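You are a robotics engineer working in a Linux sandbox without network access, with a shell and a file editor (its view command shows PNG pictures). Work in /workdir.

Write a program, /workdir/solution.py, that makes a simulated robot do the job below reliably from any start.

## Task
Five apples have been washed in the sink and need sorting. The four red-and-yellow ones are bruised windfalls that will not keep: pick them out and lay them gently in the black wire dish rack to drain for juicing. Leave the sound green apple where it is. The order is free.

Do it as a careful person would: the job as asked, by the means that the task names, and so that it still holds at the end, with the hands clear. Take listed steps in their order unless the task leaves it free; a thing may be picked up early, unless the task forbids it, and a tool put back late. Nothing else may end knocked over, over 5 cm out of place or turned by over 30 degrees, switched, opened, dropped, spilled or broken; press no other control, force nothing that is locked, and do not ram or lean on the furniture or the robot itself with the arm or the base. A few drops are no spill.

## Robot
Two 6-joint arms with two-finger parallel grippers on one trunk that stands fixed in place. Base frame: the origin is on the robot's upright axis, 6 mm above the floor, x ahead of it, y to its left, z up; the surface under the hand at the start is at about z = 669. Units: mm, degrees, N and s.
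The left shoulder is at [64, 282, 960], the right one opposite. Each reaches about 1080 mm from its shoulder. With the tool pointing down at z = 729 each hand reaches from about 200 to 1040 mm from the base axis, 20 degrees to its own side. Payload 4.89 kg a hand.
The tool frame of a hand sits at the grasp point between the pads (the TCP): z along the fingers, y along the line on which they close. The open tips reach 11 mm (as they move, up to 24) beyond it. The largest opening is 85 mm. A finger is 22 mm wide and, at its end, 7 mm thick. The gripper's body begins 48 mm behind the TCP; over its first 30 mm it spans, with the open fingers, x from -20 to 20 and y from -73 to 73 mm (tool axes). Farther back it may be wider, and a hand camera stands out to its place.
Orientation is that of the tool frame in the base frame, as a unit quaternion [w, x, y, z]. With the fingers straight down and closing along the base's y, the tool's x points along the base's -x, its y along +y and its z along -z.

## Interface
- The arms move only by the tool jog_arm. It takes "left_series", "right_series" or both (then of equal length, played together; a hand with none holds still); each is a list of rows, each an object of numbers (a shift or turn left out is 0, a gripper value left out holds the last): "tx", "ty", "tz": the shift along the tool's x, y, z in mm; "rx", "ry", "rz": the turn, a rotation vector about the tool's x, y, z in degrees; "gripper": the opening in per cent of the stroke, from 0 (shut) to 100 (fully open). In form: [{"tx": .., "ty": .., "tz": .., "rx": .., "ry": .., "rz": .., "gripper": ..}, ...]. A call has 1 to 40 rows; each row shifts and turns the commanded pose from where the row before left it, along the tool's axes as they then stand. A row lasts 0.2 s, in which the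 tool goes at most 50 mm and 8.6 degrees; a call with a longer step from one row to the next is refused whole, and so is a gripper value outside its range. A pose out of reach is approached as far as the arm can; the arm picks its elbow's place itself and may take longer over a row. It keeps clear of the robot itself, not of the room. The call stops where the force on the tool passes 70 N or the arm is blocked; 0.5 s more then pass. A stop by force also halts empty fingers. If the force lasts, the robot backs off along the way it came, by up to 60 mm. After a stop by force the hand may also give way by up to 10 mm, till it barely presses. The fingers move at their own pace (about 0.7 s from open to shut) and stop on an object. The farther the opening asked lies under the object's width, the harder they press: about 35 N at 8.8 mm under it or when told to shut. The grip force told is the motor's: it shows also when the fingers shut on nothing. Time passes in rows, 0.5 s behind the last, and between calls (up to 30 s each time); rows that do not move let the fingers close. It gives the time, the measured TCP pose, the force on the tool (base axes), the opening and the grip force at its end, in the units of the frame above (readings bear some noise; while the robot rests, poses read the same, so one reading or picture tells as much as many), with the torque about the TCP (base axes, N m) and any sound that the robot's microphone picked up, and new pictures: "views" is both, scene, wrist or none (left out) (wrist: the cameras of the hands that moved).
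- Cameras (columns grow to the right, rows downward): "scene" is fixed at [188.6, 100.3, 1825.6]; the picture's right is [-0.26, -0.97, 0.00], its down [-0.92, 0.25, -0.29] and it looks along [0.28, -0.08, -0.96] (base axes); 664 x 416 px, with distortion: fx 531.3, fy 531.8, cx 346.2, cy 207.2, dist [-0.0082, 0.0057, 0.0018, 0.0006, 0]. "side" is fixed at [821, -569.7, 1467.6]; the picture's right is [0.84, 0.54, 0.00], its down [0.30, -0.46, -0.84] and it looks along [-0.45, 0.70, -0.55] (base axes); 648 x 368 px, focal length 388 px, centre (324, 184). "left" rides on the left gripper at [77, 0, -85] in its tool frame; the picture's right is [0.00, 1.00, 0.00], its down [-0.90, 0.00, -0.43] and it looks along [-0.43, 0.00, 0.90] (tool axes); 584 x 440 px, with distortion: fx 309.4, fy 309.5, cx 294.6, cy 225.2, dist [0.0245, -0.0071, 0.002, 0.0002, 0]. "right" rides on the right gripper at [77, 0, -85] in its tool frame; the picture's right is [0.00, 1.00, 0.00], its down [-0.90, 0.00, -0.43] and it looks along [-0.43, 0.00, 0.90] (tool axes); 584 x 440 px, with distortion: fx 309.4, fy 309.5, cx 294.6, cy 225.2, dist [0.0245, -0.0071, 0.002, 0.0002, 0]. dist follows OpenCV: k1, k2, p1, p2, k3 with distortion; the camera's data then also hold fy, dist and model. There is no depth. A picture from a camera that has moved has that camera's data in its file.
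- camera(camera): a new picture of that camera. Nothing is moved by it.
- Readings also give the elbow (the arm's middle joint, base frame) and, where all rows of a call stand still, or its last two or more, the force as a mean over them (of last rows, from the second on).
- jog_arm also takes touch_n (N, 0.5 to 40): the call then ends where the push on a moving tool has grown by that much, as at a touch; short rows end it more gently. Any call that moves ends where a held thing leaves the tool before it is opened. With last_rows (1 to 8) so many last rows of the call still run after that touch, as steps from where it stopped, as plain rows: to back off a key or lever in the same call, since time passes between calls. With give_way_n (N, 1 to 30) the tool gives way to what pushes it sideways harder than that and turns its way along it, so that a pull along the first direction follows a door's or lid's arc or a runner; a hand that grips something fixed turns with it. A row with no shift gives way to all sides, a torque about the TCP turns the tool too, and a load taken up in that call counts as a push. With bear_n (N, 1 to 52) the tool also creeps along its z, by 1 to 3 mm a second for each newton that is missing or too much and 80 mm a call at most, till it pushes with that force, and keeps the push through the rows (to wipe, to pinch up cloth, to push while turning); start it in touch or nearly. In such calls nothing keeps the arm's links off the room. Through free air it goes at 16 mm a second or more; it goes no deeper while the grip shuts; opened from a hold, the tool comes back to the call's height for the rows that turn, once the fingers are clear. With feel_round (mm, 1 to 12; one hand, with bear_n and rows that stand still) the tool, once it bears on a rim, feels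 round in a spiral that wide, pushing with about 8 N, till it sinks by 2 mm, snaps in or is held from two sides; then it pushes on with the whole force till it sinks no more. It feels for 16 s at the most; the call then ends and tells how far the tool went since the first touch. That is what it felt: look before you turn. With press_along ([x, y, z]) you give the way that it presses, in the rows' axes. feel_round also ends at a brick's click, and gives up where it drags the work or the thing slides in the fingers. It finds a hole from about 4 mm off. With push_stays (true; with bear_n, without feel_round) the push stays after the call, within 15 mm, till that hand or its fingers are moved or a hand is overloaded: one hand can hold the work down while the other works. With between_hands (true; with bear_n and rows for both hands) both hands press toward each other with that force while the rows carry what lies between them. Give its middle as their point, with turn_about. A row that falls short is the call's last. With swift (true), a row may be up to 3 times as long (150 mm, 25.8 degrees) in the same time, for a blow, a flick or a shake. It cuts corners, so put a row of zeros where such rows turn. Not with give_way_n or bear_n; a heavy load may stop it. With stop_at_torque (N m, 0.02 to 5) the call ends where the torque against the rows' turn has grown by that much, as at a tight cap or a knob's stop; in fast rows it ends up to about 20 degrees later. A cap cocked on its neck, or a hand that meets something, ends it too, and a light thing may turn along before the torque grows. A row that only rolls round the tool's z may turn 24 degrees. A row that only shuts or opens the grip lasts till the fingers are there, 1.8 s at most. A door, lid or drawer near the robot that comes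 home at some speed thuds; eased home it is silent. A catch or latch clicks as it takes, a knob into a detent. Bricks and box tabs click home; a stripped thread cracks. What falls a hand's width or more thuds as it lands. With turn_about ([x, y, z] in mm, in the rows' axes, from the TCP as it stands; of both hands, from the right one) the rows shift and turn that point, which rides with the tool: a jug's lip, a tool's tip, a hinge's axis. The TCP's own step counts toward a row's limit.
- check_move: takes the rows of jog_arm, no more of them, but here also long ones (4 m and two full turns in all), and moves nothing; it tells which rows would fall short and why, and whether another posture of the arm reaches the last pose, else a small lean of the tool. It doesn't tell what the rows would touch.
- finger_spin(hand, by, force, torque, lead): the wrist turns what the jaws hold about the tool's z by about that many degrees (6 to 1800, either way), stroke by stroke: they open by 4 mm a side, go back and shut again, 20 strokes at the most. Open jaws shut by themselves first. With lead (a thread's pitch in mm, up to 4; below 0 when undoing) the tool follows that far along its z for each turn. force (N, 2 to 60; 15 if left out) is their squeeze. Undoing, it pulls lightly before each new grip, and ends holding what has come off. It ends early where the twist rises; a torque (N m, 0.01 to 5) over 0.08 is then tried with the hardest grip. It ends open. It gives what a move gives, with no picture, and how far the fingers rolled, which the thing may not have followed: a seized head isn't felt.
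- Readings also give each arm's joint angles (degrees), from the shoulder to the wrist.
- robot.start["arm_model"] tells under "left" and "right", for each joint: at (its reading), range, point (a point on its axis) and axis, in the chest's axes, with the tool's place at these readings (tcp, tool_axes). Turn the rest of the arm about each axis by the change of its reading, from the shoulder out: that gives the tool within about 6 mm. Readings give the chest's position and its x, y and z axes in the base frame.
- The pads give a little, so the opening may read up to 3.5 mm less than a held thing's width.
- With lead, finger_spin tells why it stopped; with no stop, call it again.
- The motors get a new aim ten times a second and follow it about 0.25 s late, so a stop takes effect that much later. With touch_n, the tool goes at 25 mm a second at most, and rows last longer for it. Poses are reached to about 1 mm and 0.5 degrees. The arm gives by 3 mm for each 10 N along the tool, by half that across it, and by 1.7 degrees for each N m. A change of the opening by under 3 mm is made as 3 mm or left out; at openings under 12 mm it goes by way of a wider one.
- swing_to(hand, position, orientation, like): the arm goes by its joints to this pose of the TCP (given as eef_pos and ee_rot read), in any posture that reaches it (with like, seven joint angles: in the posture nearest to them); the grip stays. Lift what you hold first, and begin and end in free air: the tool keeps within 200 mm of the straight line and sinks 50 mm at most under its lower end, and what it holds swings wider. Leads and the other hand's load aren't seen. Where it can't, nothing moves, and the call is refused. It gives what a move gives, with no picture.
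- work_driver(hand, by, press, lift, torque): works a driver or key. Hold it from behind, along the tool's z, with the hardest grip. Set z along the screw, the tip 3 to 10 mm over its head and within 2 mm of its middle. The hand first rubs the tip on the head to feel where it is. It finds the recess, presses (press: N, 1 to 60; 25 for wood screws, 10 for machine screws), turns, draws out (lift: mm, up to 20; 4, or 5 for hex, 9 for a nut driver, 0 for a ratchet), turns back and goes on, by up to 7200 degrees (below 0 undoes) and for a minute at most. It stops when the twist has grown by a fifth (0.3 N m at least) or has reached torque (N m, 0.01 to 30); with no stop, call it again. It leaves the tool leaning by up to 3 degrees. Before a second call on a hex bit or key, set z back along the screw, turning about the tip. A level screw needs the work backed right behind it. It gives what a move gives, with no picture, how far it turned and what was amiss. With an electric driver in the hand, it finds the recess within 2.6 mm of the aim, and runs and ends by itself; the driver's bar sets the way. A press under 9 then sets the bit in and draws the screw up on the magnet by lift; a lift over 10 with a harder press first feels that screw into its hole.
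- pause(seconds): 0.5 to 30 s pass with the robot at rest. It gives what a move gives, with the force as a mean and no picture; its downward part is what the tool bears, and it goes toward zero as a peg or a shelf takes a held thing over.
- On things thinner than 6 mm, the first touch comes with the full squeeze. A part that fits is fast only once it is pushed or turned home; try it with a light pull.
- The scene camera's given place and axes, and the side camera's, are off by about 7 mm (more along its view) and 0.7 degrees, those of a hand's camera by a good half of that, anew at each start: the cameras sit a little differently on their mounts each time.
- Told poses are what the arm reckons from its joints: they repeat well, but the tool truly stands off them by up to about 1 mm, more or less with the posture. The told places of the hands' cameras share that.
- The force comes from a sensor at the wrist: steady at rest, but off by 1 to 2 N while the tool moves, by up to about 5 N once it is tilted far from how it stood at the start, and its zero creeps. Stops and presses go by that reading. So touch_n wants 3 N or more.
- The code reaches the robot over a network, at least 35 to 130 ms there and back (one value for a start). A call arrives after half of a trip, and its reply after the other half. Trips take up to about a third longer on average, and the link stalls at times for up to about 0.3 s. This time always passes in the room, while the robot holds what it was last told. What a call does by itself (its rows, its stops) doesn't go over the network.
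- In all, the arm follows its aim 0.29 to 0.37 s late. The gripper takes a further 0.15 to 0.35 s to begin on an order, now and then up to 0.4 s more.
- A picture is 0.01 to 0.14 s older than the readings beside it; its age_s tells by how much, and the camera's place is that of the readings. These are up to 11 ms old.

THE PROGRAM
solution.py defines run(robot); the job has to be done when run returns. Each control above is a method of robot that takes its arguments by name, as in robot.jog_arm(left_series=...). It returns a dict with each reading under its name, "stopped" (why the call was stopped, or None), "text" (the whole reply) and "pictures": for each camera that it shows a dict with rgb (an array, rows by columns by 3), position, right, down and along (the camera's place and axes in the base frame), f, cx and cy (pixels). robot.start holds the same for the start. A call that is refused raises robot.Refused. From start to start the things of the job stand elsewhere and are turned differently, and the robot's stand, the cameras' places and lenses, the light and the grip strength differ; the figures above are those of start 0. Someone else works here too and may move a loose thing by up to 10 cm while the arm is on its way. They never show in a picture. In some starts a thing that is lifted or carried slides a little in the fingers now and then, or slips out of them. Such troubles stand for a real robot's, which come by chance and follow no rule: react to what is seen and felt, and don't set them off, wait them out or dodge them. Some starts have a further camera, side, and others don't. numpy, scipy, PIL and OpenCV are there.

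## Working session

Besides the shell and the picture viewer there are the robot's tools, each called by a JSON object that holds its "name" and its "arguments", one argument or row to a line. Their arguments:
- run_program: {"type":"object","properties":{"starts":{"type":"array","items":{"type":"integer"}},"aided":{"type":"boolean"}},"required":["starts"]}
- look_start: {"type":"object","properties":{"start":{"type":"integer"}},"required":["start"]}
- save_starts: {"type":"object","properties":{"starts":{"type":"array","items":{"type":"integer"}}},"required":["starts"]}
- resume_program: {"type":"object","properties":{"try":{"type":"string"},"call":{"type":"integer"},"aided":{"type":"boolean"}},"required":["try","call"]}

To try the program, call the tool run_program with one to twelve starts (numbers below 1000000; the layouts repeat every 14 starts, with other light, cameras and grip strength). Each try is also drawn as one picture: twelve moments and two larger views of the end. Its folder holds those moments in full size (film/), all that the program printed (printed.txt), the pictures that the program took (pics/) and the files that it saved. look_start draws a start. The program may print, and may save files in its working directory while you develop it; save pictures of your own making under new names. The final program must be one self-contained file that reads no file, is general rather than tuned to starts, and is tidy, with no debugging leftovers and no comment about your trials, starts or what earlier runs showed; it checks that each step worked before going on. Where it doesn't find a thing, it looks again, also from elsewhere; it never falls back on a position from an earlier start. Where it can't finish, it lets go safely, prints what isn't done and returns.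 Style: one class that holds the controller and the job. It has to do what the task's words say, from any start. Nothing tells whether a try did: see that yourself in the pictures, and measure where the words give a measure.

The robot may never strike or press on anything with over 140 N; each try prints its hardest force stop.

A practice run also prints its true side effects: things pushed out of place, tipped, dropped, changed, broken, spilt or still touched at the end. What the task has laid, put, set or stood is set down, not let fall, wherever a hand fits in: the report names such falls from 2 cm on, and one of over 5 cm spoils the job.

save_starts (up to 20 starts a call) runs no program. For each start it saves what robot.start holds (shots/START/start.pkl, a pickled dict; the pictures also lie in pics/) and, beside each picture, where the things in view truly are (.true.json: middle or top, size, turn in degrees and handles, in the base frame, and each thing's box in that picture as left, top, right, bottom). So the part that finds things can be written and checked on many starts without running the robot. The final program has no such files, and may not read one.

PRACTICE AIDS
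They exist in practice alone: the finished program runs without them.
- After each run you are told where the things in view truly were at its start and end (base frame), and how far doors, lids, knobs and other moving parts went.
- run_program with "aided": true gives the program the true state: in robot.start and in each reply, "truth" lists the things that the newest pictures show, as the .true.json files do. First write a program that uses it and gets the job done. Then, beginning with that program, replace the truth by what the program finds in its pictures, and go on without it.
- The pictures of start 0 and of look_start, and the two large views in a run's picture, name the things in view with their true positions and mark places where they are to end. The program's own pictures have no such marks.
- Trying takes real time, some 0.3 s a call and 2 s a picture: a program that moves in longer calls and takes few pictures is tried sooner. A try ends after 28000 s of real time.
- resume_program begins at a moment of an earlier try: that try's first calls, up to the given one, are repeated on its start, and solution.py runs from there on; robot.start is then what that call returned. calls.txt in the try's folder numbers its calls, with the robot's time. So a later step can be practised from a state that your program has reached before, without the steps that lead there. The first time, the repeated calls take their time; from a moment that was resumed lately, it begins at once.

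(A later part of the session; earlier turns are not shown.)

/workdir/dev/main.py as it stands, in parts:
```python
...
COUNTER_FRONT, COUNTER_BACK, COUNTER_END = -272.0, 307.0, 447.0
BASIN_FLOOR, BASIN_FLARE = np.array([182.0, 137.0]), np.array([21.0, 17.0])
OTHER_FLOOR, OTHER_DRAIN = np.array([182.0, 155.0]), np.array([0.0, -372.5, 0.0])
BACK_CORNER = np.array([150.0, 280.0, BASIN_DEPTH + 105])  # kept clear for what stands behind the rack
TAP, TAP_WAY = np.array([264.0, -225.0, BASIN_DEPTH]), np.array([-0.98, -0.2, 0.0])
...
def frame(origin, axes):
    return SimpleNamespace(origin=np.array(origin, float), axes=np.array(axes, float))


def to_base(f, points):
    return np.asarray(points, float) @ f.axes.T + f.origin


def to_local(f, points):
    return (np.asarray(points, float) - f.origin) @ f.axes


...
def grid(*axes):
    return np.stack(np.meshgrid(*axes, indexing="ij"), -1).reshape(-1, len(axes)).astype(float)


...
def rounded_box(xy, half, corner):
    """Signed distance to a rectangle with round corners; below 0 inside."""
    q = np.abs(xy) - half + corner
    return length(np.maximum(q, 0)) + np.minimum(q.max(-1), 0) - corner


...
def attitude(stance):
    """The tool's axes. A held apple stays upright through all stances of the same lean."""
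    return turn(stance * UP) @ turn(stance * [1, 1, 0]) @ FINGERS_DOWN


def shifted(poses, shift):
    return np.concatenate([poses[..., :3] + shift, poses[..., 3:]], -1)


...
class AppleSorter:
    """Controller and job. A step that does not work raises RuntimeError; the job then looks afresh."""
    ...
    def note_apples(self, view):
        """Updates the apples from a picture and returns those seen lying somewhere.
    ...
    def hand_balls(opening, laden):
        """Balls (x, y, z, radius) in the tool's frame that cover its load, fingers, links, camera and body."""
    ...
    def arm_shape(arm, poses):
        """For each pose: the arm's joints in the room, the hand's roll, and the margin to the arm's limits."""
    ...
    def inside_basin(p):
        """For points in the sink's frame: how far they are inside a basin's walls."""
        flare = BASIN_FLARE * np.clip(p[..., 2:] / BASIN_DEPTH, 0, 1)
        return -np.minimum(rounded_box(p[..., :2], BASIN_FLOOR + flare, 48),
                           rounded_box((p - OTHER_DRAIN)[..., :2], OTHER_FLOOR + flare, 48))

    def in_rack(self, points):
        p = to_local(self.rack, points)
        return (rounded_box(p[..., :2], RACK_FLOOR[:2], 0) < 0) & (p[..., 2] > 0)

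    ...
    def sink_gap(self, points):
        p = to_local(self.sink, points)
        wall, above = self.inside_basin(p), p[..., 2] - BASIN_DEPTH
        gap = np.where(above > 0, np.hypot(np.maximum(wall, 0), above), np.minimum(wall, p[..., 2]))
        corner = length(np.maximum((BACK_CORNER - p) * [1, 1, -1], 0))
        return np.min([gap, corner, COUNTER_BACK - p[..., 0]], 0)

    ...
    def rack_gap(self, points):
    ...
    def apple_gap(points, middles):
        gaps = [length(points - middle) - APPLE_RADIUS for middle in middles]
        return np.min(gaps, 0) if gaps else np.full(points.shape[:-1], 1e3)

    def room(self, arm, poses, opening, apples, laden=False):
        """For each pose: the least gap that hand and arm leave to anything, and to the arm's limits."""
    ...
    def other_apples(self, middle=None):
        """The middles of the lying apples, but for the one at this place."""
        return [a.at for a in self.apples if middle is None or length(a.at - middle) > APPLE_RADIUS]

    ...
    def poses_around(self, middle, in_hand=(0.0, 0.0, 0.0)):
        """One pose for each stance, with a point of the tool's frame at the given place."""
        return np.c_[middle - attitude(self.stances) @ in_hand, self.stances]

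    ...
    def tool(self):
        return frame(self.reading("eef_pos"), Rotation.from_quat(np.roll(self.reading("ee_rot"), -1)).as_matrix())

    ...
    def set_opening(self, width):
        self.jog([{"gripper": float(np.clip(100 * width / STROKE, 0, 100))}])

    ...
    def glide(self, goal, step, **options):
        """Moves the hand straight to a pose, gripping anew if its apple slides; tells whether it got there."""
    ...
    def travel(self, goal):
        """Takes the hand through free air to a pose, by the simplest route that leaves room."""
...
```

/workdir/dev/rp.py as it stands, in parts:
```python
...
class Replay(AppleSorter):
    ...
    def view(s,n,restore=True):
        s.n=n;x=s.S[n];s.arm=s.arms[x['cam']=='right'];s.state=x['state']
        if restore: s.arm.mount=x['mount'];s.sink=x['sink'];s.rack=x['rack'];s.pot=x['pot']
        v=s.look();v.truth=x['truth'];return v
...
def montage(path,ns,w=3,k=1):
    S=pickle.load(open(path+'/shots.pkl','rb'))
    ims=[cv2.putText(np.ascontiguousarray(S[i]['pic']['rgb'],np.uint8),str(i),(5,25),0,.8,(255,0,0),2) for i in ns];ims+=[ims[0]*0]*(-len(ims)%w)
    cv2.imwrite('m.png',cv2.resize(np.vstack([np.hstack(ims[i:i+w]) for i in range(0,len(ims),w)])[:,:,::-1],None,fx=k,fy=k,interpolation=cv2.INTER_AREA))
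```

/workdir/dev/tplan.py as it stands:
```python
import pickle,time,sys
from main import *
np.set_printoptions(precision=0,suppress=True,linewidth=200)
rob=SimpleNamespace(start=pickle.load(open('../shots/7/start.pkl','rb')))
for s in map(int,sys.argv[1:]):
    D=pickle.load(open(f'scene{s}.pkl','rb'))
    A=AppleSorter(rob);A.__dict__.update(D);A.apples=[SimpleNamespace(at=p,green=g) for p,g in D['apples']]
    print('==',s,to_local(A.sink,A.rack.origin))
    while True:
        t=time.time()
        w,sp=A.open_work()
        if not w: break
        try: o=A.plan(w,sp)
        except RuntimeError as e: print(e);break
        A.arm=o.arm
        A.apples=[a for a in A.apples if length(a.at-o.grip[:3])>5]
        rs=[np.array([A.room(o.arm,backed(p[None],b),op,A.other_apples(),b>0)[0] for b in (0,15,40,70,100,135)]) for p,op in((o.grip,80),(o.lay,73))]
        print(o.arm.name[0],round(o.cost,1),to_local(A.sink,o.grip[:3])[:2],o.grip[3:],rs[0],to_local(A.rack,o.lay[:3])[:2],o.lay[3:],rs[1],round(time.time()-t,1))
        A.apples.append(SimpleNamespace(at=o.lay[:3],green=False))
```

View /workdir/runs/007_start27/film.png

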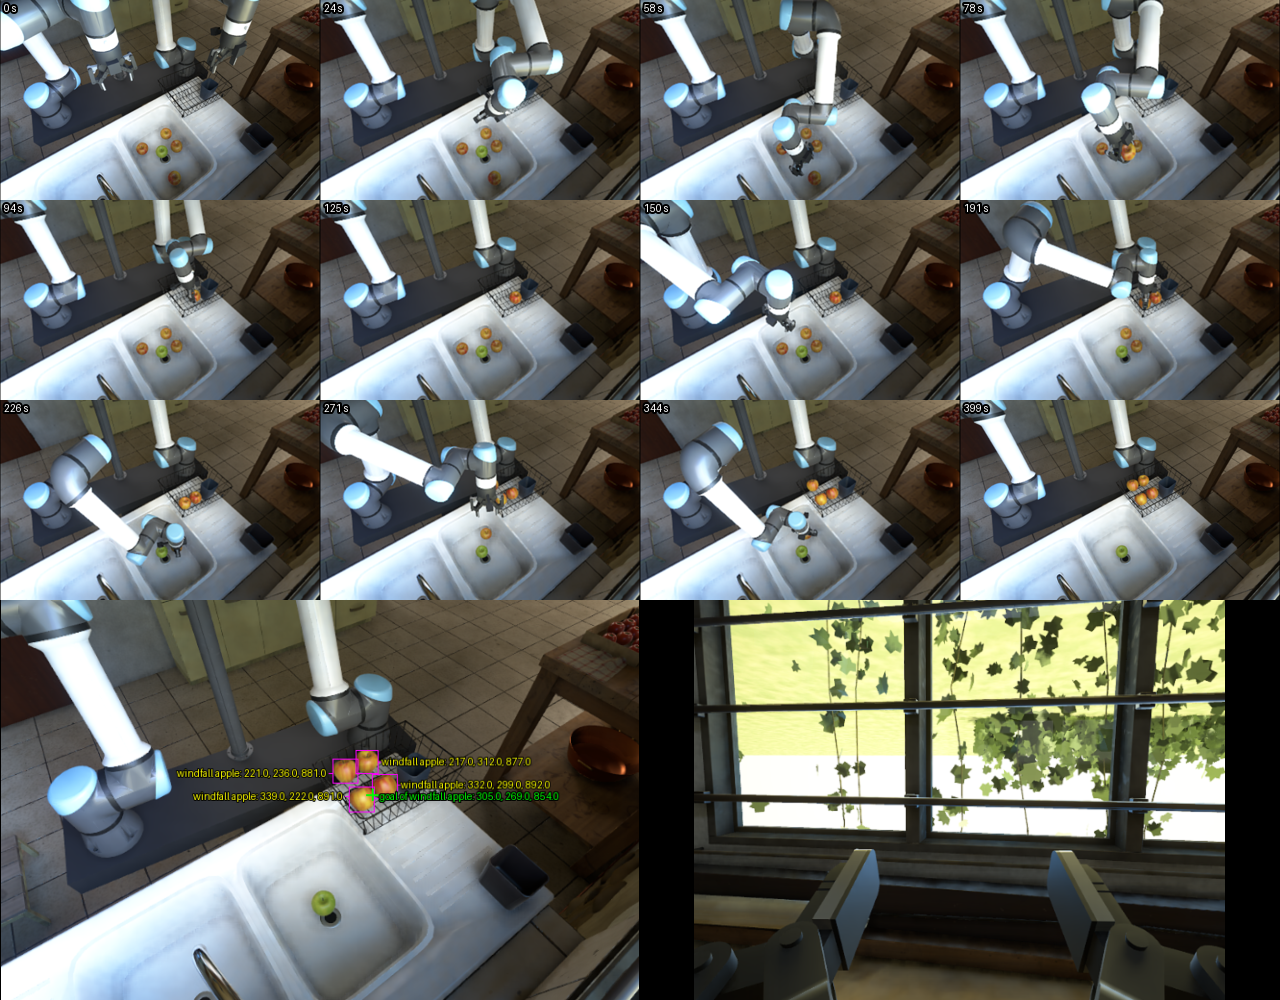

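```bash
cd /workdir/runs; grep -n -B12 -A24 "RECOVER" 007_start27/log.txt | tr -s ' ' | cut -c1-210; grep -h "RACK\|stays" 007_start{27,10}/log.txt | tr -s ' '
```

```text
142- 292.6 r go 45 [ 507.8 78.5 1044.4 0. 15. 100. ] [1.2 0.4 0.9] [-1.0, 0.5, 0.4] 73.2 0.0 
143- pic 34 w[403. 97. 712.][0.6 1.1 1.3]/1.00/0.99 G[487. 26. 712.][1. 0.3 0.3]/0.95/0.99
144-PLAN 1 right 8.1 [402.6 97.1 711.8 5. 0. 60. ] [ 6. -64. 35.5] [ 5. 5. -150.]
145- jog {'gripper': 94.1} [508.8, 79.1, 1045.4] [-1.06, 0.33, 0.09] 80.0 0.1 
146- 298.7 r go 45 [ 412.8 91.2 1019.1 5. 0. 60. ] [-0.1 -0.6 0.3] [0.5, 0.0, -0.1] 80.0 0.2 
147- 300.7 r go 45 [412.8 91.2 846.3 5. 0. 60. ] [0.2 1.1 0.1] [0.0, 0.3, -0.3] 80.0 0.0 
148- pic 35 w[402. 96. 712.][0.1 0.4 1.2]/1.00/1.01 G[485. 26. 712.][-0.9 0.2 0.2]/0.97/1.01
149- 302.2 r go 5 [412.3 90.5 846.4 5. 0. 60. ] [ 1. -0.1 0.6] [0.5, 0.5, -0.2] 80.0 0.1 
150- 306.7 r go 5 [406.2 94. 766.5 5. 0. 60. ] [-0.8 0.6 -1.1] [-0.3, 0.2, 0.0] 80.0 0.1 
151- pic 36 w[402. 96. 712.][-0.2 -0.1 1.2]/1.00/1.00 G[484. 27. 712.][-2.4 0.6 0.3]/0.63/1.00
152- 308.2 r go 5 [405.9 93.5 765.3 5. 0. 60. ] [-0.1 0.3 0.3] [-0.1, 0.0, 0.1] 80.0 0.1 
153- 310.4 r go 5 [401.8 95.9 711.7 5. 0. 60. ] [ 2. -1.5 26.4] [-0.1, -0.5, -0.1] 80.0 0.1 !!SHORT stopped in row 8 (right hand): the force on the tool changed by as muc
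154:RECOVER
155- 313.3 r go 5 [407.4 92.5 782.9 5.1 0.2 60. ] [-0.1 0.5 0.1] [0.3, 0.3, -0.4] 80.0 0.0 
156- 315.3 r go 20 [412.4 89.9 846.2 5.1 0.2 60. ] [-0.7 -0.4 0.4] [-0.6, 0.6, -0.4] 80.0 0.0 
157- 317.5 r go 45 [ 411.7 89.5 1019.1 5. 0. 59.9] [-0.1 -0.2 -0.1] [0.0, 0.7, -0.6] 80.0 0.0 
158- 320.1 r go 45 [ 278.4 301.8 1134.8 -5. 5. 90. ] [-1. -0.1 -0.2] [-0.8, -0.7, -0.7] 80.0 0.1 
159- stays 37 True [301. 329.1 852.9 -85.8 5.3] [ 0.3 0.3 -1.2 0.2] 0.5
160- pic 37 w[337. 223. 891.][-2. 0.7 -4.6]/0.93/1.01 w[331. 300. 891.][-1.9 2. -6.5]/0.88/1.02 w[219. 237. 880.][-1.8 0.6 -5.4]/0.80/1.06
161- 323.9 r go 45 [ 542.7 72.3 1044.4 0. 15. 60. ] [ 1.3 0.5 -1.3] [-0.4, 1.1, 0.3] 80.0 0.0 
162- pic 38 w[402. 97. 712.][0.4 0.9 1.1]/1.00/0.99 G[487. 26. 712.][1. 0.1 0.3]/0.97/0.99
163-PLAN 1 right 8.5 [402.4 96.9 711.6 5. 15. -40. ] [ 6. -64. 35.5] [ 5. 10. -150.]
164- jog {'gripper': 94.1} [543.8, 72.9, 1043.2] [-0.51, 1.15, 0.29] 80.0 0.0 
165- 330.8 r go 45 [ 421.6 65.5 1018.9 5. 15. -40. ] [ 0.1 -0. 0.6] [0.5, 0.4, -0.4] 80.0 0.1 
166- 332.8 r go 45 [421.6 65.5 841.5 5. 15. -40. ] [-0.4 0.3 0.5] [0.0, 0.5, -0.5] 80.0 0.1 
167- pic 39 w[402. 97. 712.][0.1 0.7 1.3]/1.00/1.00 G[485. 27. 712.][-0.9 0.9 0.3]/0.78/1.01
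168- 334.3 r go 5 [421.4 65.3 841.9 5. 15. -40. ] [-0.2 0.3 0.2] [0.4, 0.3, -0.5] 80.0 0.0 
169- 338.8 r go 5 [409.9 84. 764.7 5. 15. -40. ] [-0.2 -0.6 0.3] [0.1, 0.6, -0.3] 80.0 0.1 
170- pic 40 w[402. 97. 712.][0.1 1.2 1.3]/1.00/1.00 G[480. 30. 712.][-5.7 4.3 0.3]/0.53/0.94
171- 340.3 r go 5 [410. 84.3 765.2 5. 15. -40. ] [-0. 0. -0.4] [-0.1, 0.4, -0.5] 80.0 0.1 
172- 343.9 r go 5 [402.1 97.2 711.8 5. 15. -40. ] [-0.1 -0.3 -0.4] [0.6, 0.7, -0.6] 80.0 0.1 
173- jog {'gripper': 77.2} [402.0, 96.9, 711.4] [0.42, 0.58, -0.5] 66.0 0.1 
174- jog {'gripper': 71.2} [402.0, 96.8, 711.6] [0.27, 0.37, -0.1] 63.2 9.9 
175- jog {'gripper': 67.9} [402.0, 96.8, 711.7] [0.4, 0.48, -0.09] 62.8 17.0 
176- pic 41 
177- held [0. 0. 0.] [-0.2 -0.1 2.2] alt -0.1 [ 0. -0.2 1.2]
178- 351.2 r go 15 [421.4 65.8 841.7 5. 15. -40. ] [0.6 0.3 0.2] [0.1, 0.6, -1.9] 62.8 16.6 
 RACK [301.4 328.9 852.4 -85.8 3.9] [-1.2 -0.8 -0.6 -0.8] 0.64 pot [-47. 60. 0.] mount [ 0.9 -5.6 3. 0. 0.2 0.4]
 stays 6 True [301.5 328.9 852.2 -85.8 3.9] [-1.2 -0.9 -0.8 -0.8] 0.66
 stays 11 True [301.6 329.8 851.8 -85.7 3.6] [-0.9 0.1 -1.4 -0.7] 0.46
 stays 13 True [301.5 328.9 852.5 -85.9 4.1] [-1.2 -0.8 -0.2 -0.9] 0.59
 RACK [301.9 330. 852.3 -85.7 3.9] [-0.6 0.3 -0.6 -0.7] 0.55 pot [-47. 60. 0.] mount [-1. -0.1 5.4 -0.1 -0.1 -0.2]
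 stays 21 True [303.1 329.9 852. -85.6 3.5] [ 0.7 0.2 -1.4 -0.6] 0.38
 stays 23 True [302.1 329.9 851.9 -85.6 3.8] [-0.4 0.2 -1.1 -0.6] 0.52
 stays 28 True [302.1 329.3 851.8 -85.7 3.8] [-0.4 -0.4 -1.2 -0.7] 0.33
 stays 30 !!NO [302.1 329.3 851.8 -85.7 3.8] [1.6 0.6 1.8 0.3] 0.19
 RACK [300.8 328.9 853.1 -85.8 5.6] [ 0.2 0. -1.1 0.2] 0.48 pot [-48. 51. 0.] mount [-1. -0.1 5.4 -0.1 -0.1 -0.2]
 stays 37 True [301. 329.1 852.9 -85.8 5.3] [ 0.3 0.3 -1.2 0.2] 0.5
 stays 42 True [301. 328.4 853. -85.7 5.3] [ 0.4 -0.4 -1.4 0.3] 0.35
 stays 44 True [300.9 328.6 853.2 -85.8 5.5] [ 0.3 -0.2 -1. 0.2] 0.48
 RACK [ 487.8 196.6 853.5 -177.6 0.1] [-1.1 0.1 -0.5 0.4] 0.72 pot [-43. 58. 0.] mount [ 2.4 -1.9 1.4 0.2 0.5 -0.3]
 stays 6 True [ 487.6 196.8 853.4 -177.6 0.4] [-1.4 0.3 -0.3 0.4] 0.71
 RACK [ 488.5 195.6 853.1 -178.1 0.1] [-0.5 -0.4 -0.9 -0.1] 0.67 pot [-45. 59. 0.] mount [ 1.5 4.2 -0.8 0. 0.5 0.2]
 stays 14 True [ 488.5 195.9 853.2 -178. 0.1] [-0.4 -0.1 -0.8 -0. ] 0.31
 stays 16 True [ 488.3 195.5 853.1 -178.1 0.3] [-0.7 -0.5 -0.8 -0.1] 0.67
 stays 21 True [ 488.6 195.4 852.8 -178.1 0.1] [-0.4 -0.6 -1.2 -0.1] 0.46
 stays 23 True [ 488.5 195.6 853.1 -178.1 0.1] [-0.4 -0.4 -0.8 -0.1] 0.63
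 stays 28 True [ 488.2 195.4 854.5 -178.1 1.1] [-0.8 -0.6 0.4 -0.1] 0.32
 stays 30 !!NO [ 488.2 195.4 854.5 -178.1 1.1] [ 1.2 -2.6 4.4 -0.1] 0.18
 RACK [ 486.8 197.8 853.8 -177.9 6.4] [-0. -0.4 0.2 0.1] 0.57 pot [-42. 56. 0.] mount [ 1.5 4.2 -0.8 0. 0.5 0.2]
 stays 38 True [ 487. 197.8 853.9 -177.9 6.4] [ 0.2 -0.3 0.2 0.1] 0.35
 stays 40 True [ 486.9 198.2 853.7 -177.9 6.1] [ 0.1 -0. 0.1 0.1] 0.59
```

```bash
cd /workdir/dev; grep -n -B9 -A1 "RECOVER" ../runs/007_start13/log.txt | tr -s ' ' | cut -c1-170; cat > ttouch.py <<'E'
from rp import *
def report(path,n,pose):
    A=Replay(path); v=A.view(n); A.apples=[]; A.note_apples(v)
    pose=np.array(pose,float); balls=A.hand_balls(80,False); sh=A.arm_shape(A.arm,pose[None])
    hand=pose[:3]+balls[:,:3]@sh.axes[0].T
    print('tcp in sink',to_local(A.sink,pose[:3]),'room',A.room(A.arm,pose[None],80,[]),'margin',sh.margin)
    for name,g in (('sink',A.sink_gap(hand)),('rack',A.rack_gap(hand)),('apples',A.apple_gap(hand,[a.at for a in A.apples]))):
        g=g-balls[:,3]
        for i in np.argsort(g)[:3]: print(name,round(g[i],1),balls[i],to_local(A.sink,hand[i]))
    for nm,p in (('wrist',sh.wrist),('knuckle',sh.knuckle),('k+160',sh.knuckle+160*sh.side)): print(nm,p,A.rack_gap(p),A.sink_gap(p))
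report('../runs/007_start27',36,[403.8,94.4,738.1,5,0,60])
montage('../runs/007_start27',[35,36],2)
E
OMP_NUM_THREADS=1 python3 ttouch.py
```

```text
152- jog {'gripper': 94.1} [500.2, 80.3, 1035.3] [-0.18, 1.2, 0.04] 80.8 0.0 
153- 307.0 r go 45 [ 412.8 90.4 1012.4 5. 0. 60. ] [ 0.5 -0.2 0.5] [0.2, -0.3, 0.9] 80.8 0.1 
154- 308.9 r go 45 [412.8 90.4 838.3 5. 0. 60. ] [-0. -0.8 -0.7] [0.4, 0.1, 1.2] 80.8 0.0 
155- pic 35 w[403. 97. 704.][0.7 0.7 1.2]/1.00/1.01 G[486. 27. 704.][0.1 0.7 0.1]/1.00/1.00
156- 310.4 r go 5 [412.8 90.9 837.7 5. 0. 60. ] [-0.1 0.1 0.1] [0.1, -0.2, 1.0] 80.8 0.0 
157- 314.7 r go 5 [406.8 94.3 758.5 5. 0. 60. ] [ 0.3 0.2 -0.4] [0.6, 0.3, 0.7] 80.8 0.1 
158- pic 36 w[403. 96. 704.][0.5 0.2 1.2]/1.00/1.01 G[486. 27. 704.][-0.4 0.7 0.3]/0.65/1.01
159- 316.3 r go 5 [406.6 93.9 758.1 5. 0. 60. ] [ 0.2 -0.4 -0.2] [0.3, 0.8, 0.9] 80.8 0.0 
160- 318.0 r go 5 [402.5 96.2 703.7 5. 0. 60. ] [ 2.9 -1.1 37.8] [0.1, 0.1, 0.6] 80.8 0.0 !!SHORT stopped in row 6 (right hand): the force on the tool changed by as muc
161:RECOVER
162- 320.9 r go 5 [409.1 93.2 786.3 5.3 0.2 60.3] [-0.8 -0.7 -0.6] [-0.4, 0.8, 0.7] 80.8 0.0 
tcp in sink [-104.6   79.5   61.8] room [17.3] margin [293.5]
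sink 17.3 [ -9.   61.  -41.3  10. ] [-145.1  120.8  108.3]
sink 21.2 [ -9.   60.5 -64.2  10. ] [-143.1  119.3  131. ]
sink 21.7 [-48.   8. -91.  13.] [-76.  118.1 153.2]
rack 38.3 [ -48.    8. -116.   13.] [-74.2 116.8 178.1]
rack 38.6 [   0.    0. -200.   40.] [-90.6  69.1 261.1]
rack 41.7 [   0.    0. -225.   40.] [-88.8  67.8 286. ]
apples 10.0 [-5.5 46.   7.7  6.5] [-138.6  111.6   58.2]
apples 10.1 [ 5.5 46.   7.7  6.5] [-145.2  102.8   58.2]
apples 10.3 [ -5.5 -46.    7.7   6.5] [-65.   57.   50.1]
wrist [[422.1  83.9 979.2]] [88.1] [163.1]
knuckle [[347.6  17.2 981.9]] [148.9] [144.6]
k+160 [[ 454.3 -102.   981.9]] [271.] [144.3]
```

View /workdir/dev/m.png

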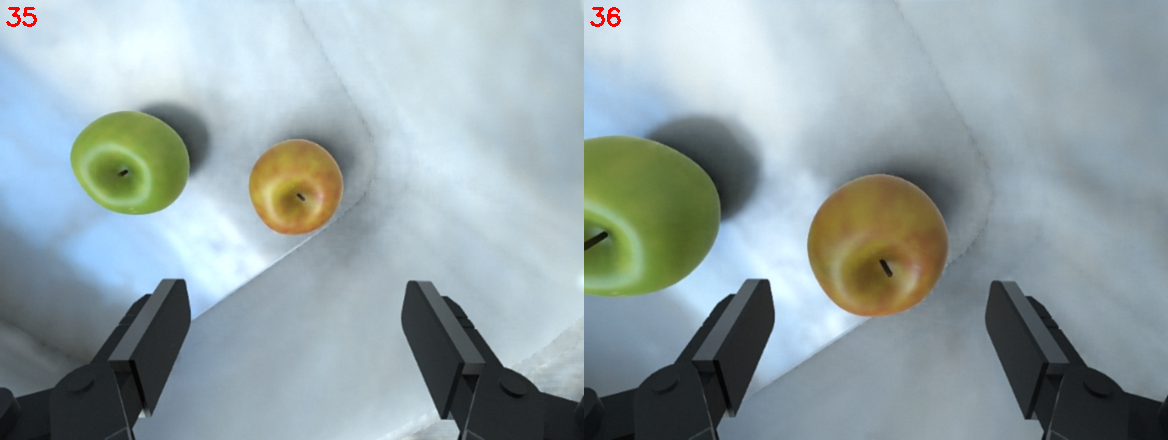

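```bash
cd /workdir/dev; tail -2 ../runs/007_start27/calls.txt; python3 - <<'E' > probe_tail.py
import pickle
from types import SimpleNamespace
S=pickle.load(open('../runs/007_start27/shots.pkl','rb'))[-1]
f=lambda k:f"frame({S[k].origin.tolist()},{S[k].axes.tolist()})"
print(f'''
def run(robot):
    np.set_printoptions(precision=1, suppress=True, linewidth=220)
    A=AppleSorter(robot); A.sink={f('sink')}; A.rack={f('rack')}; A.pot={f('pot')}
    A.apples=[SimpleNamespace(at=np.array([486,26,712.]),green=True)]
    A.arm=A.arms[1]
    A.travel(np.r_[to_base(A.sink,[0,0,300]),0,0,0]); A.set_opening(0)
    tip=np.array([-11,0,24.])
    probes=[((-190,y),180) for y in (-60,0,60)]+[((-183,125),157),((-175,130),135),((-165,138),112)]+[((x,145),90) for x in (-120,-75,0,100)]+[((175,130),45)]+[((190,y),0) for y in (60,-60)]+[((175,-130),-45)]+[((x,-145),-90) for x in (100,0,-100)]+[((-175,-130),-135)]
    for (x,y),ang in probes:
        n=np.array([np.cos(np.radians(ang)),np.sin(np.radians(ang)),0]); nb=A.sink.axes@n
        out=[]
        for h in (150,110,60,22):
            p=np.array([x,y,h])+n*(h-60)*0.11
            poses=A.poses_around(to_base(A.sink,p-45*n),tip)
            ax=attitude(poses[:,3:])
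            room=A.room(A.arm,poses,8,A.other_apples())
            cost=-ax[:,:,2]@nb*3+ax[:,:,0]@nb+10*(room<8)+10*(A.arm_shape(A.arm,shifted(poses,60*nb)).margin<5)
            b=cost.argmin()
            if cost[b]>5: out.append('-'); continue
            try:
                if not out or out[-1]=='-' or np.abs(last[3:]-poses[b][3:]).max()>20: A.travel(poses[b])
                else: A.glide(poses[b],20)
            except RuntimeError as e: out.append('-'); continue
            last=poses[b]
            ok=A.glide(shifted(poses[b],65*nb),2,touch_n=3)
            box=to_local(A.sink,to_base(A.tool(),grid([-11,11],[-7,7],[24])))
            c=box[(box@n).argmax()]
            out.append(f"{{c.round()}} {{A.inside_basin(box).min():.1f}} r{{A.room(A.arm,A.pose()[None],8,[])[0]:.1f}}{{' free' if ok else ''}}")
            A.glide(poses[b],20)
        print(x,y,ang,' | '.join(out))
''')
E
cat main.py probe_tail.py > ../solution.py
```

```text
174 392.4 s camera
175 399.1 s jog_arm
```

{"name": "resume_program", "arguments": {
  "try": "007_start27",
  "call": 175,
  "aided": true
}}

```text
start 27: the program ran to its end; ended at 1155 s after 256 calls; force stops 0; side effects: none; picture: runs/008_start27/film.png
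truly, at the start (base frame, mm): windfall apple middle [402.0, 96.0, 706.0], turned -173.0 degrees; dish rack top [307.0, 270.0, 857.0], turned -85.0 degrees; windfall apple middle [421.0, -62.0, 706.0], turned -173.0 degrees; windfall apple middle [498.0, 113.0, 706.0], turned -163.0 degrees; windfall apple middle [637.0, 22.0, 706.0], turned -112.0 degrees; cutlery pot middle [360.0, 383.0, 901.0], turned -76.0 degrees; dish rack middle [302.0, 331.0, 882.0], turned -85.0 degrees; swivel spout middle [728.0, -189.0, 1091.0], turned to 0.0 degrees (shut -50.0, open 30.0); sponge pot middle [700.0, 410.0, 891.0], turned -173.0 degrees
truly, at the end (base frame, mm): windfall apple middle [217.0, 312.0, 877.0], turned 75.0 degrees; dish rack top [305.0, 269.0, 854.0], turned -86.0 degrees; windfall apple middle [339.0, 222.0, 891.0], turned -63.0 degrees; windfall apple middle [221.0, 236.0, 881.0], turned -57.0 degrees; windfall apple middle [332.0, 299.0, 892.0], turned -80.0 degrees; cooking apple middle [486.0, 26.0, 707.0], turned -173.0 degrees; dish rack middle [298.0, 328.0, 883.0], turned -86.0 degrees
truly, parts that move: swivel spout turns from -50 (shut) to 30 (open) degrees: 0 at the start, 0 to 0 on the way, 0 at the end; tap lever turns from 0 (shut) to 50 (open) degrees: -0 at the start, -0 to -0 on the way, -0 at the end
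-190 -60 180 [-201.  -66.  151.] 0.2 r0.1 | [-194.  -53.  108.] 1.6 r1.2 | [-181.  -66.   61.] 8.6 r8.5 | [-175.  -66.   24.] 10.3 r9.3
-190 0 180 [-201.   -6.  151.] -0.3 r-0.4 | [-202.   -5.  111.] -5.6 r-5.7 | [-192.   -6.   61.] -2.0 r-2.1 | [-179.   -7.   24.] 6.1 r5.3
-190 60 180 [-202.   52.  152.] -0.5 r-0.6 | [-195.   54.  112.] 1.0 r0.9 | [-192.   54.   61.] -1.9 r-2.0 | [-166.   53.   24.] 19.0 r9.1
-183 125 157 [-179.  116.  152.] 18.7 r-7.0 | [-172.  112.  111.] 19.9 r7.6 | [-167.  126.   60.] 8.1 r1.9 | [-165.  125.   24.] 4.4 r-0.4
-175 130 135 [-177.  122.  152.] 18.7 r15.0 | [-171.  117.  112.] 20.1 r18.6 | [-172.  118.   61.] 9.9 r8.5 | [-167.  130.   24.] -1.2 r-5.7
-165 138 112 [-156.  138.  151.] 14.9 r12.7 | [-153.  129.  112.] 19.6 r11.4 | [-167.  125.   61.] 9.4 r7.4 | [-157.  102.   23.] 25.0 r8.7
-120 145 90 [-114.  158.  151.] -5.1 r-5.7 | [-112.  158.  111.] -9.2 r-9.8 | [-126.  148.   61.] -5.1 r-5.2 | [-126.  139.   24.] 0.5 r0.5
-75 145 90 [-69. 158. 152.] -5.2 r-5.8 | [-68. 158. 112.] -9.6 r-10.1 | [-81. 149.  62.] -5.4 r-5.5 | [-82. 141.  26.] -1.0 r-1.0
0 145 90 [  7. 158. 152.] -5.7 r-6.3 | [  8. 158. 111.] -10.0 r-10.5 | [ -6. 158.  61.] -14.7 r-14.8 | [  7. 141.  20.] -1.6 r-2.0
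100 145 90 [ 94. 159. 148.] -6.6 r-7.2 | [106. 159. 111.] -10.2 r-10.1 | [108. 150.  60.] -6.5 r-6.5 | [ 93. 128.  24.] 11.1 r10.4
175 130 45 [179. 143. 151.] 1.4 r-0.1 | [174. 138. 112.] 2.9 r1.4 | [180. 125.  61.] -0.0 r-2.5 | [155. 119.  21.] 14.2 r-6.2
190 60 0 [209.  53. 151.] -7.7 r-8.3 | [204.  52. 111.] -7.9 r-8.4 | [197.  52.  62.] -7.4 r-7.9 | [181.  67.  23.] 4.2 r2.5
190 -60 0 [210. -68. 152.] -8.5 r-9.0 | [205. -67. 111.] -8.4 r-8.9 | [200. -52.  59.] -10.5 r-11.0 | [175. -54.  19.] 9.2 r7.8
175 -130 -45 [ 184. -129.  152.] 9.2 r-7.8 | [ 179. -124.  111.] 9.1 r7.7 | [ 164. -128.   62.] 8.5 r7.2 | [ 167. -113.   21.] 10.2 r-4.1
100 -145 -90 [  93. -152.  151.] 0.2 r-0.3 | [  92. -153.  112.] -4.0 r-4.6 | [  92. -146.   63.] -2.1 r-2.7 | [  94. -129.   24.] 10.2 r9.5
0 -145 -90 [  -7. -153.  152.] -0.5 r-1.1 | [  -7. -153.  111.] -4.6 r-5.2 | [  -8. -153.   62.] -9.5 r-10.1 | [  -8. -136.   24.] 3.3 r2.7
-100 -145 -90 [-106. -154.  151.] -1.1 r-1.6 | [-108. -154.  111.] -5.1 r-5.7 | [-108. -143.   61.] 0.3 r-0.2 | [-106. -125.   23.] 14.1 r8.7
-175 -130 -135 [-183. -128.  152.] 10.6 r9.7 | [-177. -123.  111.] 11.2 r10.3 | [-171. -117.   62.] 11.8 r10.7 | [-163. -109.   23.] 17.0 r9.6
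```

```bash
cd /workdir/dev; cat > ed.py <<'E'
s=open('main.py').read()
def rep(a,b,n=1):
    global s
    assert s.count(a)==n,(s.count(a),a)
    s=s.replace(a,b)
def block(start,end,new):
    global s
    i=s.index(start); j=s.index(end,i)
    s=s[:i]+new+s[j:]
def save(): open('main.py','w').write(s)
E
python3 - <<'E'
from ed import *
rep('''BASIN_FLOOR, BASIN_FLARE = np.array([182.0, 137.0]), np.array([21.0, 17.0])
OTHER_FLOOR, OTHER_DRAIN = np.array([182.0, 155.0]), np.array([0.0, -372.5, 0.0])
''','''BASIN_LEVELS = [0, 30, 60, 110, 165]  # at these heights: the basin's half length, half width and corner radius
BASIN_WALL = [[150, 179, 187, 195, 202], [105, 134, 144, 152, 154], [50, 50, 70, 102, 102]]
OTHER_DRAIN = np.array([0.0, -372.5, 0.0])
''')
rep("    q = np.abs(xy) - half + corner\n","    q = np.abs(xy) - half + np.expand_dims(corner, -1)\n")
block("        flare = BASIN_FLARE","    def in_rack",'''        *half, corner = (np.interp(p[..., 2], BASIN_LEVELS, sizes) for sizes in BASIN_WALL)
        return -np.minimum(*(rounded_box(q[..., :2], np.stack(half, -1), corner) for q in (p, p - OTHER_DRAIN)))

''')
save()
E
cat > tprobe.py <<'E'
import re
from main import *
np.set_printoptions(precision=0,suppress=True,linewidth=200)
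P=np.array([m.split() for m in re.findall(r'\[([-\d. ]+)\]',open('../runs/008_start27/printed.txt').read())],float).reshape(-1,4,3)
print(AppleSorter.inside_basin(P).T)
E
export OMP_NUM_THREADS=1; python3 tprobe.py; python3 tplan.py 27 17 15 16 18 19 > o1.txt & python3 tplan.py 20 21 23 24 25 26 > o2.txt; wait; cat o1.txt o2.txt | tr -s ' ' | sed 's/\.\([] ]\)/\1/g' | cut -d']' -f1-3 | paste - - - - - | cut -c1-260; cat main.py log.py > ../solution.py
```

```text
[[ -2.  -1.  -2.  -1.  -4.  -2.  -6.  -4.  -4.  -6. -20.  -9. -11. -13.   1.   1.  -1. -12.]
 [  1.  -7.   0.   2.  -1.   3.  -8.  -6.  -6.  -8. -17.  -9. -11. -11.  -1.  -1.  -3.  -9.]
 [  6.  -5.  -5.  -2.  -0.  -1.  -4.  -5. -14.  -6. -11. -10. -13.  -2.  -2.  -9.   1.   1.]
 [ -2.  -6.   7. -13. -18.   7. -11. -11. -17.   0.  -6.  -9.  -7. -10.  -1.  -8.   2.  -2.]]
== 27 [-172 323 177]	l 5.8 [119 -23] [ 0 -15 30] [16 17 40 46 47 54	l 9.8 [-107 -80] [ -15 -5 -100] [10 13 14 26 39 46	r 5.2 [-8 85] [10 -5 70] [14 21 31 42 42 36	r 4.9 [-106 80] [ 5 -10 110] [17 21 29 37 43 43
== 17 [ 18 302 187]	l 11.7 [ 59 -20] [ 10 20 -60] [ 5 16 22 20 24 25	r 12.4 [68 64] [10 -5 80] [13 21 41 38 33 32	r 4.4 [-71 83] [ 5 -15 100] [18 22 27 34 34 34	r 6.8 [-113 -81] [ -10 -5 -100] [12 16 21 32 43 45
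== 15 [-115 305 188]	r 9.0 [-127 5] [ 10 0 150] [13 21 27 34 42 51	r 9.6 [ 97 -75] [-10 -15 -40] [13 21 36 40 41 47	r 4.2 [-109 -81] [ -5 -10 -110] [17 21 30 39 47 58	r 4.0 [103 43] [-10 0 70] [18 26 39 47 57 46
== 16 [-108 322 187]	l 3.6 [-88 -43] [ 5 5 -60] [17 21 30 31 31 44	l 6.0 [ 14 -84] [-10 0 -70] [12 15 17 32 45 49	r 10.2 [132 -67] [-15 -10 -10] [11 18 24 38 45 50	r 9.8 [125 56] [ 0 -15 0] [18 19 22 26 27 43
== 18 [-121 286 179]	l 7.7 [91 30] [ 10 -15 50] [12 20 39 43 47 55	l 4.3 [ 40 -80] [ -5 -5 -120] [12 18 20 33 36 48	r 12.9 [-123 83] [ -5 -15 130] [ 9 16 20 19 18 17	r 6.3 [-110 -81] [ -5 -5 -110] [13 17 20 29 38 51
== 19 [-18 285 186]	r 9.0 [131 -54] [-10 -5 10] [13 19 24 28 21 22	r 8.9 [110 80] [ 0 -10 60] [16 23 29 36 43 41	r 3.6 [-113 16] [ 5 0 60] [15 19 24 30 36 51	r 5.2 [-40 -80] [ 0 -5 -70] [19 20 24 39 52 56
== 20 [-17 284 188]	r 8.5 [102 -16] [-5 10 90] [16 20 30 37 43 58	r 9.7 [-72 -81] [-10 -15 -90] [13 21 26 35 51 60	r 3.2 [98 77] [ 5 -5 50] [18 23 31 35 40 39	r 4.6 [-116 6] [ 5 -5 140] [17 21 31 43 50 62
== 21 [-18 286 186]	r 8.1 [-26 89] [-10 -5 110] [14 22 27 38 44 45	r 9.5 [ 91 -73] [ -5 -15 -70] [16 20 38 34 32 38	r 3.9 [123 71] [ 5 -5 20] [13 17 22 27 35 36	r 5.5 [-97 -80] [ 5 -10 -130] [17 21 34 38 37 36
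== 23 [-17 285 187]	r 8.7 [112 -53] [-10 0 0] [13 20 25 27 24 22	r 9.8 [-104 -80] [ -5 -15 -100] [16 21 35 43 51 66	r 3.4 [-84 82] [ 5 -5 80] [18 21 25 36 39 39	r 4.6 [75 69] [ 5 -5 70] [18 23 41 51 41 32
== 24 [-126 300 187]	r 8.1 [-7 87] [-10 -5 110] [15 23 26 40 49 56	r 9.9 [-108 -81] [ 0 -15 -120] [17 20 27 34 41 46	r 3.4 [-120 23] [ 5 0 140] [17 21 29 34 40 51	r 4.8 [121 26] [ 5 -10 -40] [16 21 35 43 49 46
== 25 [-41 334 186]	l 6.9 [63 24] [ -5 20 -80] [17 21 35 43 51 54	l 11.4 [-121 -81] [ -5 -10 -120] [ 8 17 25 29 33 47	l 3.0 [100 -76] [ 0 -5 -50] [16 17 25 33 37 50	r 9.5 [-120 79] [ 0 -10 140] [11 18 24 29 35 48
== 26 [-18 286 187]	l 8.1 [-91 -43] [ -10 5 -120] [12 21 32 33 33 39	r 11.1 [106 -33] [ 0 -10 -50] [18 20 29 34 29 30	r 3.5 [-117 53] [ 5 -5 140] [17 21 29 37 44 50	r 4.4 [114 59] [ 5 -5 20] [17 21 30 35 38 28
```

{"name": "run_program", "arguments": {
  "starts": [8,36,100,101,102,103,104,105]
}}

```text
start 8: the simulator could not run this start; take another

start 36: the program ran to its end; ended at 350 s after 152 calls; force stops 0; side effects: none; picture: runs/009_start36/film.png
truly, at the start (base frame, mm): windfall apple middle [454.0, -9.0, 697.0], turned -176.0 degrees; dish rack top [387.0, 195.0, 854.0], turned -168.0 degrees; windfall apple middle [464.0, -169.0, 697.0], turned -176.0 degrees; windfall apple middle [571.0, 7.0, 698.0], turned -165.0 degrees; windfall apple middle [703.0, -113.0, 698.0], turned -42.0 degrees; swivel spout middle [776.0, -311.0, 1083.0], turned to 0.0 degrees (shut -50.0, open 30.0); cutlery pot middle [502.0, 159.0, 905.0], turned -160.0 degrees; dish rack middle [445.0, 208.0, 883.0], turned -168.0 degrees
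truly, at the end (base frame, mm): windfall apple middle [417.0, 143.0, 885.0], turned 24.0 degrees; dish rack top [387.0, 195.0, 854.0], turned -168.0 degrees; windfall apple middle [348.0, 125.0, 885.0], turned -86.0 degrees; windfall apple middle [426.0, 270.0, 886.0], turned 179.0 degrees; windfall apple middle [343.0, 252.0, 886.0], turned 88.0 degrees
truly, parts that move: swivel spout turns from -50 (shut) to 30 (open) degrees: 0 at the start, 0 to 0 on the way, 0 at the end; tap lever turns from 0 (shut) to 50 (open) degrees: -0 at the start, -0 to -0 on the way, -0 at the end
Done: the four windfalls lie in the dish rack.
END 349.8 l9 l4 r12 r5  [113  61] [ 90 -65] [42 57] [  6 -65]

start 100: the program ran to its end; ended at 364 s after 154 calls; force stops 0; side effects: none; picture: runs/009_start100/film.png
truly, at the start (base frame, mm): windfall apple middle [446.0, -151.0, 710.0], turned 133.0 degrees; dish rack top [480.0, 205.0, 867.0], turned -8.0 degrees; windfall apple middle [551.0, -189.0, 710.0], turned 100.0 degrees; windfall apple middle [658.0, -48.0, 710.0], turned 106.0 degrees; windfall apple middle [668.0, -171.0, 710.0], turned 175.0 degrees; swivel spout middle [721.0, -345.0, 1095.0], turned to 0.0 degrees (shut -50.0, open 30.0); cutlery pot middle [390.0, 276.0, 918.0], turned 7.0 degrees; dish rack middle [420.0, 214.0, 896.0], turned -8.0 degrees; tap lever middle [784.0, -378.0, 890.0], turned to -0.0 degrees (shut 0.0, open 50.0)
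truly, at the end (base frame, mm): windfall apple middle [471.0, 264.0, 898.0], turned 142.0 degrees; dish rack top [480.0, 205.0, 867.0], turned -8.0 degrees; windfall apple middle [542.0, 257.0, 898.0], turned -40.0 degrees; windfall apple middle [419.0, 153.0, 898.0], turned 95.0 degrees; windfall apple middle [502.0, 139.0, 898.0], turned -103.0 degrees
truly, parts that move: swivel spout turns from -50 (shut) to 30 (open) degrees: 0 at the start, 0 to 0 on the way, 0 at the end; tap lever turns from 0 (shut) to 50 (open) degrees: -0 at the start, -0 to -0 on the way, -0 at the end; gas bottle valve turns from 0 (shut) to 180 (open) degrees: 0 at the start, 0 to 0 on the way, 0 at the end
NOSTAY 35
Done: the four windfalls lie in the dish rack.
END 364.2 l8 l9 r7 r5  [  8 -60] [ 93 -62] [45 57] [115  62]

start 101: the program ran to its end; ended at 381 s after 172 calls; force stops 0; side effects: none; picture: runs/009_start101/film.png
truly, at the start (base frame, mm): windfall apple middle [481.0, -3.0, 715.0], turned 163.0 degrees; dish rack top [589.0, 267.0, 872.0], turned 88.0 degrees; windfall apple middle [427.0, -163.0, 715.0], turned 175.0 degrees; windfall apple middle [618.0, -34.0, 716.0], turned -5.0 degrees; windfall apple middle [603.0, -117.0, 715.0], turned -92.0 degrees; swivel spout middle [708.0, -349.0, 1100.0], turned to 0.0 degrees (shut -50.0, open 30.0); cutlery pot middle [526.0, 164.0, 923.0], turned 96.0 degrees; dish rack middle [587.0, 207.0, 901.0], turned 88.0 degrees; tap lever middle [767.0, -389.0, 895.0], turned to -0.0 degrees (shut 0.0, open 50.0)
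truly, at the end (base frame, mm): windfall apple middle [651.0, 212.0, 903.0], turned 53.0 degrees; windfall apple middle [656.0, 295.0, 903.0], turned -44.0 degrees; windfall apple middle [529.0, 321.0, 904.0], turned -36.0 degrees; windfall apple middle [531.0, 250.0, 903.0], turned 59.0 degrees
truly, parts that move: swivel spout turns from -50 (shut) to 30 (open) degrees: 0 at the start, 0 to 0 on the way, 0 at the end; tap lever turns from 0 (shut) to 50 (open) degrees: -0 at the start, -0 to -0 on the way, -0 at the end
Done: the four windfalls lie in the dish rack.
END 380.9 l12 r14 r11 r6  [ 90 -67] [41 57] [  6 -64] [113  60]

start 102: the program ran to its end; ended at 414 s after 183 calls; force stops 0; side effects: none; picture: runs/009_start102/film.png
truly, at the start (base frame, mm): windfall apple middle [400.0, -29.0, 703.0], turned -99.0 degrees; dish rack top [472.0, 144.0, 851.0], turned -29.0 degrees; windfall apple middle [400.0, -192.0, 702.0], turned 175.0 degrees; windfall apple middle [610.0, -99.0, 703.0], turned 112.0 degrees; windfall apple middle [550.0, -205.0, 703.0], turned 175.0 degrees; swivel spout middle [678.0, -378.0, 1088.0], turned to 0.0 degrees (shut -50.0, open 30.0); cutlery pot middle [405.0, 235.0, 906.0], turned -22.0 degrees; dish rack middle [419.0, 171.0, 880.0], turned -29.0 degrees; sponge pot middle [772.0, 213.0, 887.0], turned 175.0 degrees; tap lever middle [737.0, -418.0, 882.0], turned to -0.0 degrees (shut 0.0, open 50.0)
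truly, at the end (base frame, mm): windfall apple middle [463.0, 65.0, 876.0], turned 32.0 degrees; dish rack top [472.0, 144.0, 851.0], turned -29.0 degrees; windfall apple middle [474.0, 178.0, 889.0], turned 63.0 degrees; windfall apple middle [390.0, 109.0, 877.0], turned 108.0 degrees; windfall apple middle [535.0, 145.0, 889.0], turned 7.0 degrees
truly, parts that move: swivel spout turns from -50 (shut) to 30 (open) degrees: 0 at the start, 0 to 0 on the way, 0 at the end; tap lever turns from 0 (shut) to 50 (open) degrees: -0 at the start, -0 to -0 on the way, -0 at the end
SHORT 159.8 5 stopped in row 13 (right hand): the force on the tool change
Trying again: the hand met something on its way in to the windfall.
SLIDE 205.2 65.5 0.3
Done: the four windfalls lie in the dish rack.
END 413.8 l9 r16 r10 r10 r5  [ 91 -71] [  5 -68] [46 31] [114  33]

start 103: the program ran to its end; ended at 364 s after 153 calls; force stops 0; side effects: none; picture: runs/009_start103/film.png
truly, at the start (base frame, mm): windfall apple middle [480.0, -73.0, 696.0], turned -11.0 degrees; dish rack top [494.0, 199.0, 853.0], turned -176.0 degrees; windfall apple middle [560.0, -162.0, 696.0], turned -176.0 degrees; windfall apple middle [697.0, 9.0, 697.0], turned -176.0 degrees; windfall apple middle [727.0, -124.0, 696.0], turned -158.0 degrees; cutlery pot middle [603.0, 147.0, 904.0], turned -168.0 degrees; dish rack middle [553.0, 203.0, 882.0], turned -176.0 degrees; swivel spout middle [794.0, -307.0, 1081.0], turned to 0.0 degrees (shut -50.0, open 30.0); sponge pot middle [792.0, 292.0, 881.0], turned -176.0 degrees
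truly, at the end (base frame, mm): windfall apple middle [459.0, 261.0, 884.0], turned -51.0 degrees; dish rack top [494.0, 199.0, 853.0], turned -176.0 degrees; windfall apple middle [543.0, 267.0, 884.0], turned -26.0 degrees; windfall apple middle [518.0, 143.0, 885.0], turned 95.0 degrees; windfall apple middle [445.0, 136.0, 884.0], turned 162.0 degrees
truly, parts that move: swivel spout turns from -50 (shut) to 30 (open) degrees: 0 at the start, 0 to 0 on the way, 0 at the end; tap lever turns from 0 (shut) to 50 (open) degrees: -0 at the start, -0 to -0 on the way, -0 at the end
SLIDE 240.3 67.3 2.8
Done: the four windfalls lie in the dish rack.
END 364.0 r9 r10 r3 r5  [  5 -65] [112  59] [40 57] [ 89 -65]

start 104: the program ran to its end; ended at 347 s after 155 calls; force stops 0; side effects: none; picture: runs/009_start104/film.png
truly, at the start (base frame, mm): windfall apple middle [446.0, -112.0, 697.0], turned 116.0 degrees; dish rack top [491.0, 165.0, 854.0], turned 179.0 degrees; windfall apple middle [489.0, -200.0, 697.0], turned -89.0 degrees; windfall apple middle [662.0, -45.0, 698.0], turned 170.0 degrees; windfall apple middle [664.0, -139.0, 697.0], turned -19.0 degrees; swivel spout middle [741.0, -367.0, 1082.0], turned to 0.0 degrees (shut -50.0, open 30.0); dish rack middle [551.0, 164.0, 883.0], turned 179.0 degrees; cutlery pot middle [595.0, 103.0, 905.0], turned -173.0 degrees; tap lever middle [803.0, -403.0, 877.0], turned to -0.0 degrees (shut 0.0, open 50.0)
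truly, at the end (base frame, mm): windfall apple middle [547.0, 229.0, 885.0], turned 26.0 degrees; dish rack top [491.0, 165.0, 854.0], turned 179.0 degrees; windfall apple middle [509.0, 108.0, 885.0], turned -40.0 degrees; windfall apple middle [462.0, 230.0, 886.0], turned -139.0 degrees; windfall apple middle [437.0, 107.0, 885.0], turned -79.0 degrees
truly, parts that move: swivel spout turns from -50 (shut) to 30 (open) degrees: 0 at the start, 0 to 0 on the way, 0 at the end; tap lever turns from 0 (shut) to 50 (open) degrees: -0 at the start, -0 to -0 on the way, -0 at the end
SLIDE 90.6 68.0 2.5
SLIDE 301.2 67.2 2.3
Done: the four windfalls lie in the dish rack.
END 346.8 r8 r10 r3 r4  [113  59] [40 57] [  5 -65] [ 90 -64]

start 105: the program ran to its end; ended at 327 s after 157 calls; force stops 0; side effects: none; picture: runs/009_start105/film.png
truly, at the start (base frame, mm): windfall apple middle [529.0, -73.0, 714.0], turned -173.0 degrees; dish rack top [499.0, 129.0, 871.0], turned 174.0 degrees; windfall apple middle [440.0, -232.0, 714.0], turned 174.0 degrees; windfall apple middle [675.0, -106.0, 714.0], turned -125.0 degrees; windfall apple middle [628.0, -246.0, 714.0], turned 72.0 degrees; swivel spout middle [699.0, -424.0, 1099.0], turned to 0.0 degrees (shut -50.0, open 30.0); cutlery pot middle [597.0, 58.0, 921.0], turned -178.0 degrees; dish rack middle [559.0, 122.0, 899.0], turned 174.0 degrees; tap lever middle [757.0, -466.0, 893.0], turned to -0.0 degrees (shut 0.0, open 50.0)
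truly, at the end (base frame, mm): windfall apple middle [478.0, 199.0, 902.0], turned -131.0 degrees; dish rack top [499.0, 129.0, 871.0], turned 174.0 degrees; windfall apple middle [512.0, 68.0, 902.0], turned -116.0 degrees; windfall apple middle [566.0, 190.0, 902.0], turned -105.0 degrees; windfall apple middle [443.0, 75.0, 902.0], turned 22.0 degrees
truly, parts that move: swivel spout turns from -50 (shut) to 30 (open) degrees: 0 at the start, 0 to 0 on the way, 0 at the end; tap lever turns from 0 (shut) to 50 (open) degrees: -0 at the start, -0 to -0 on the way, -0 at the end
Done: the four windfalls lie in the dish rack.
END 327.3 r8 r10 r3 r6  [40 59] [ 88 -67] [110  60] [  0 -69]
```

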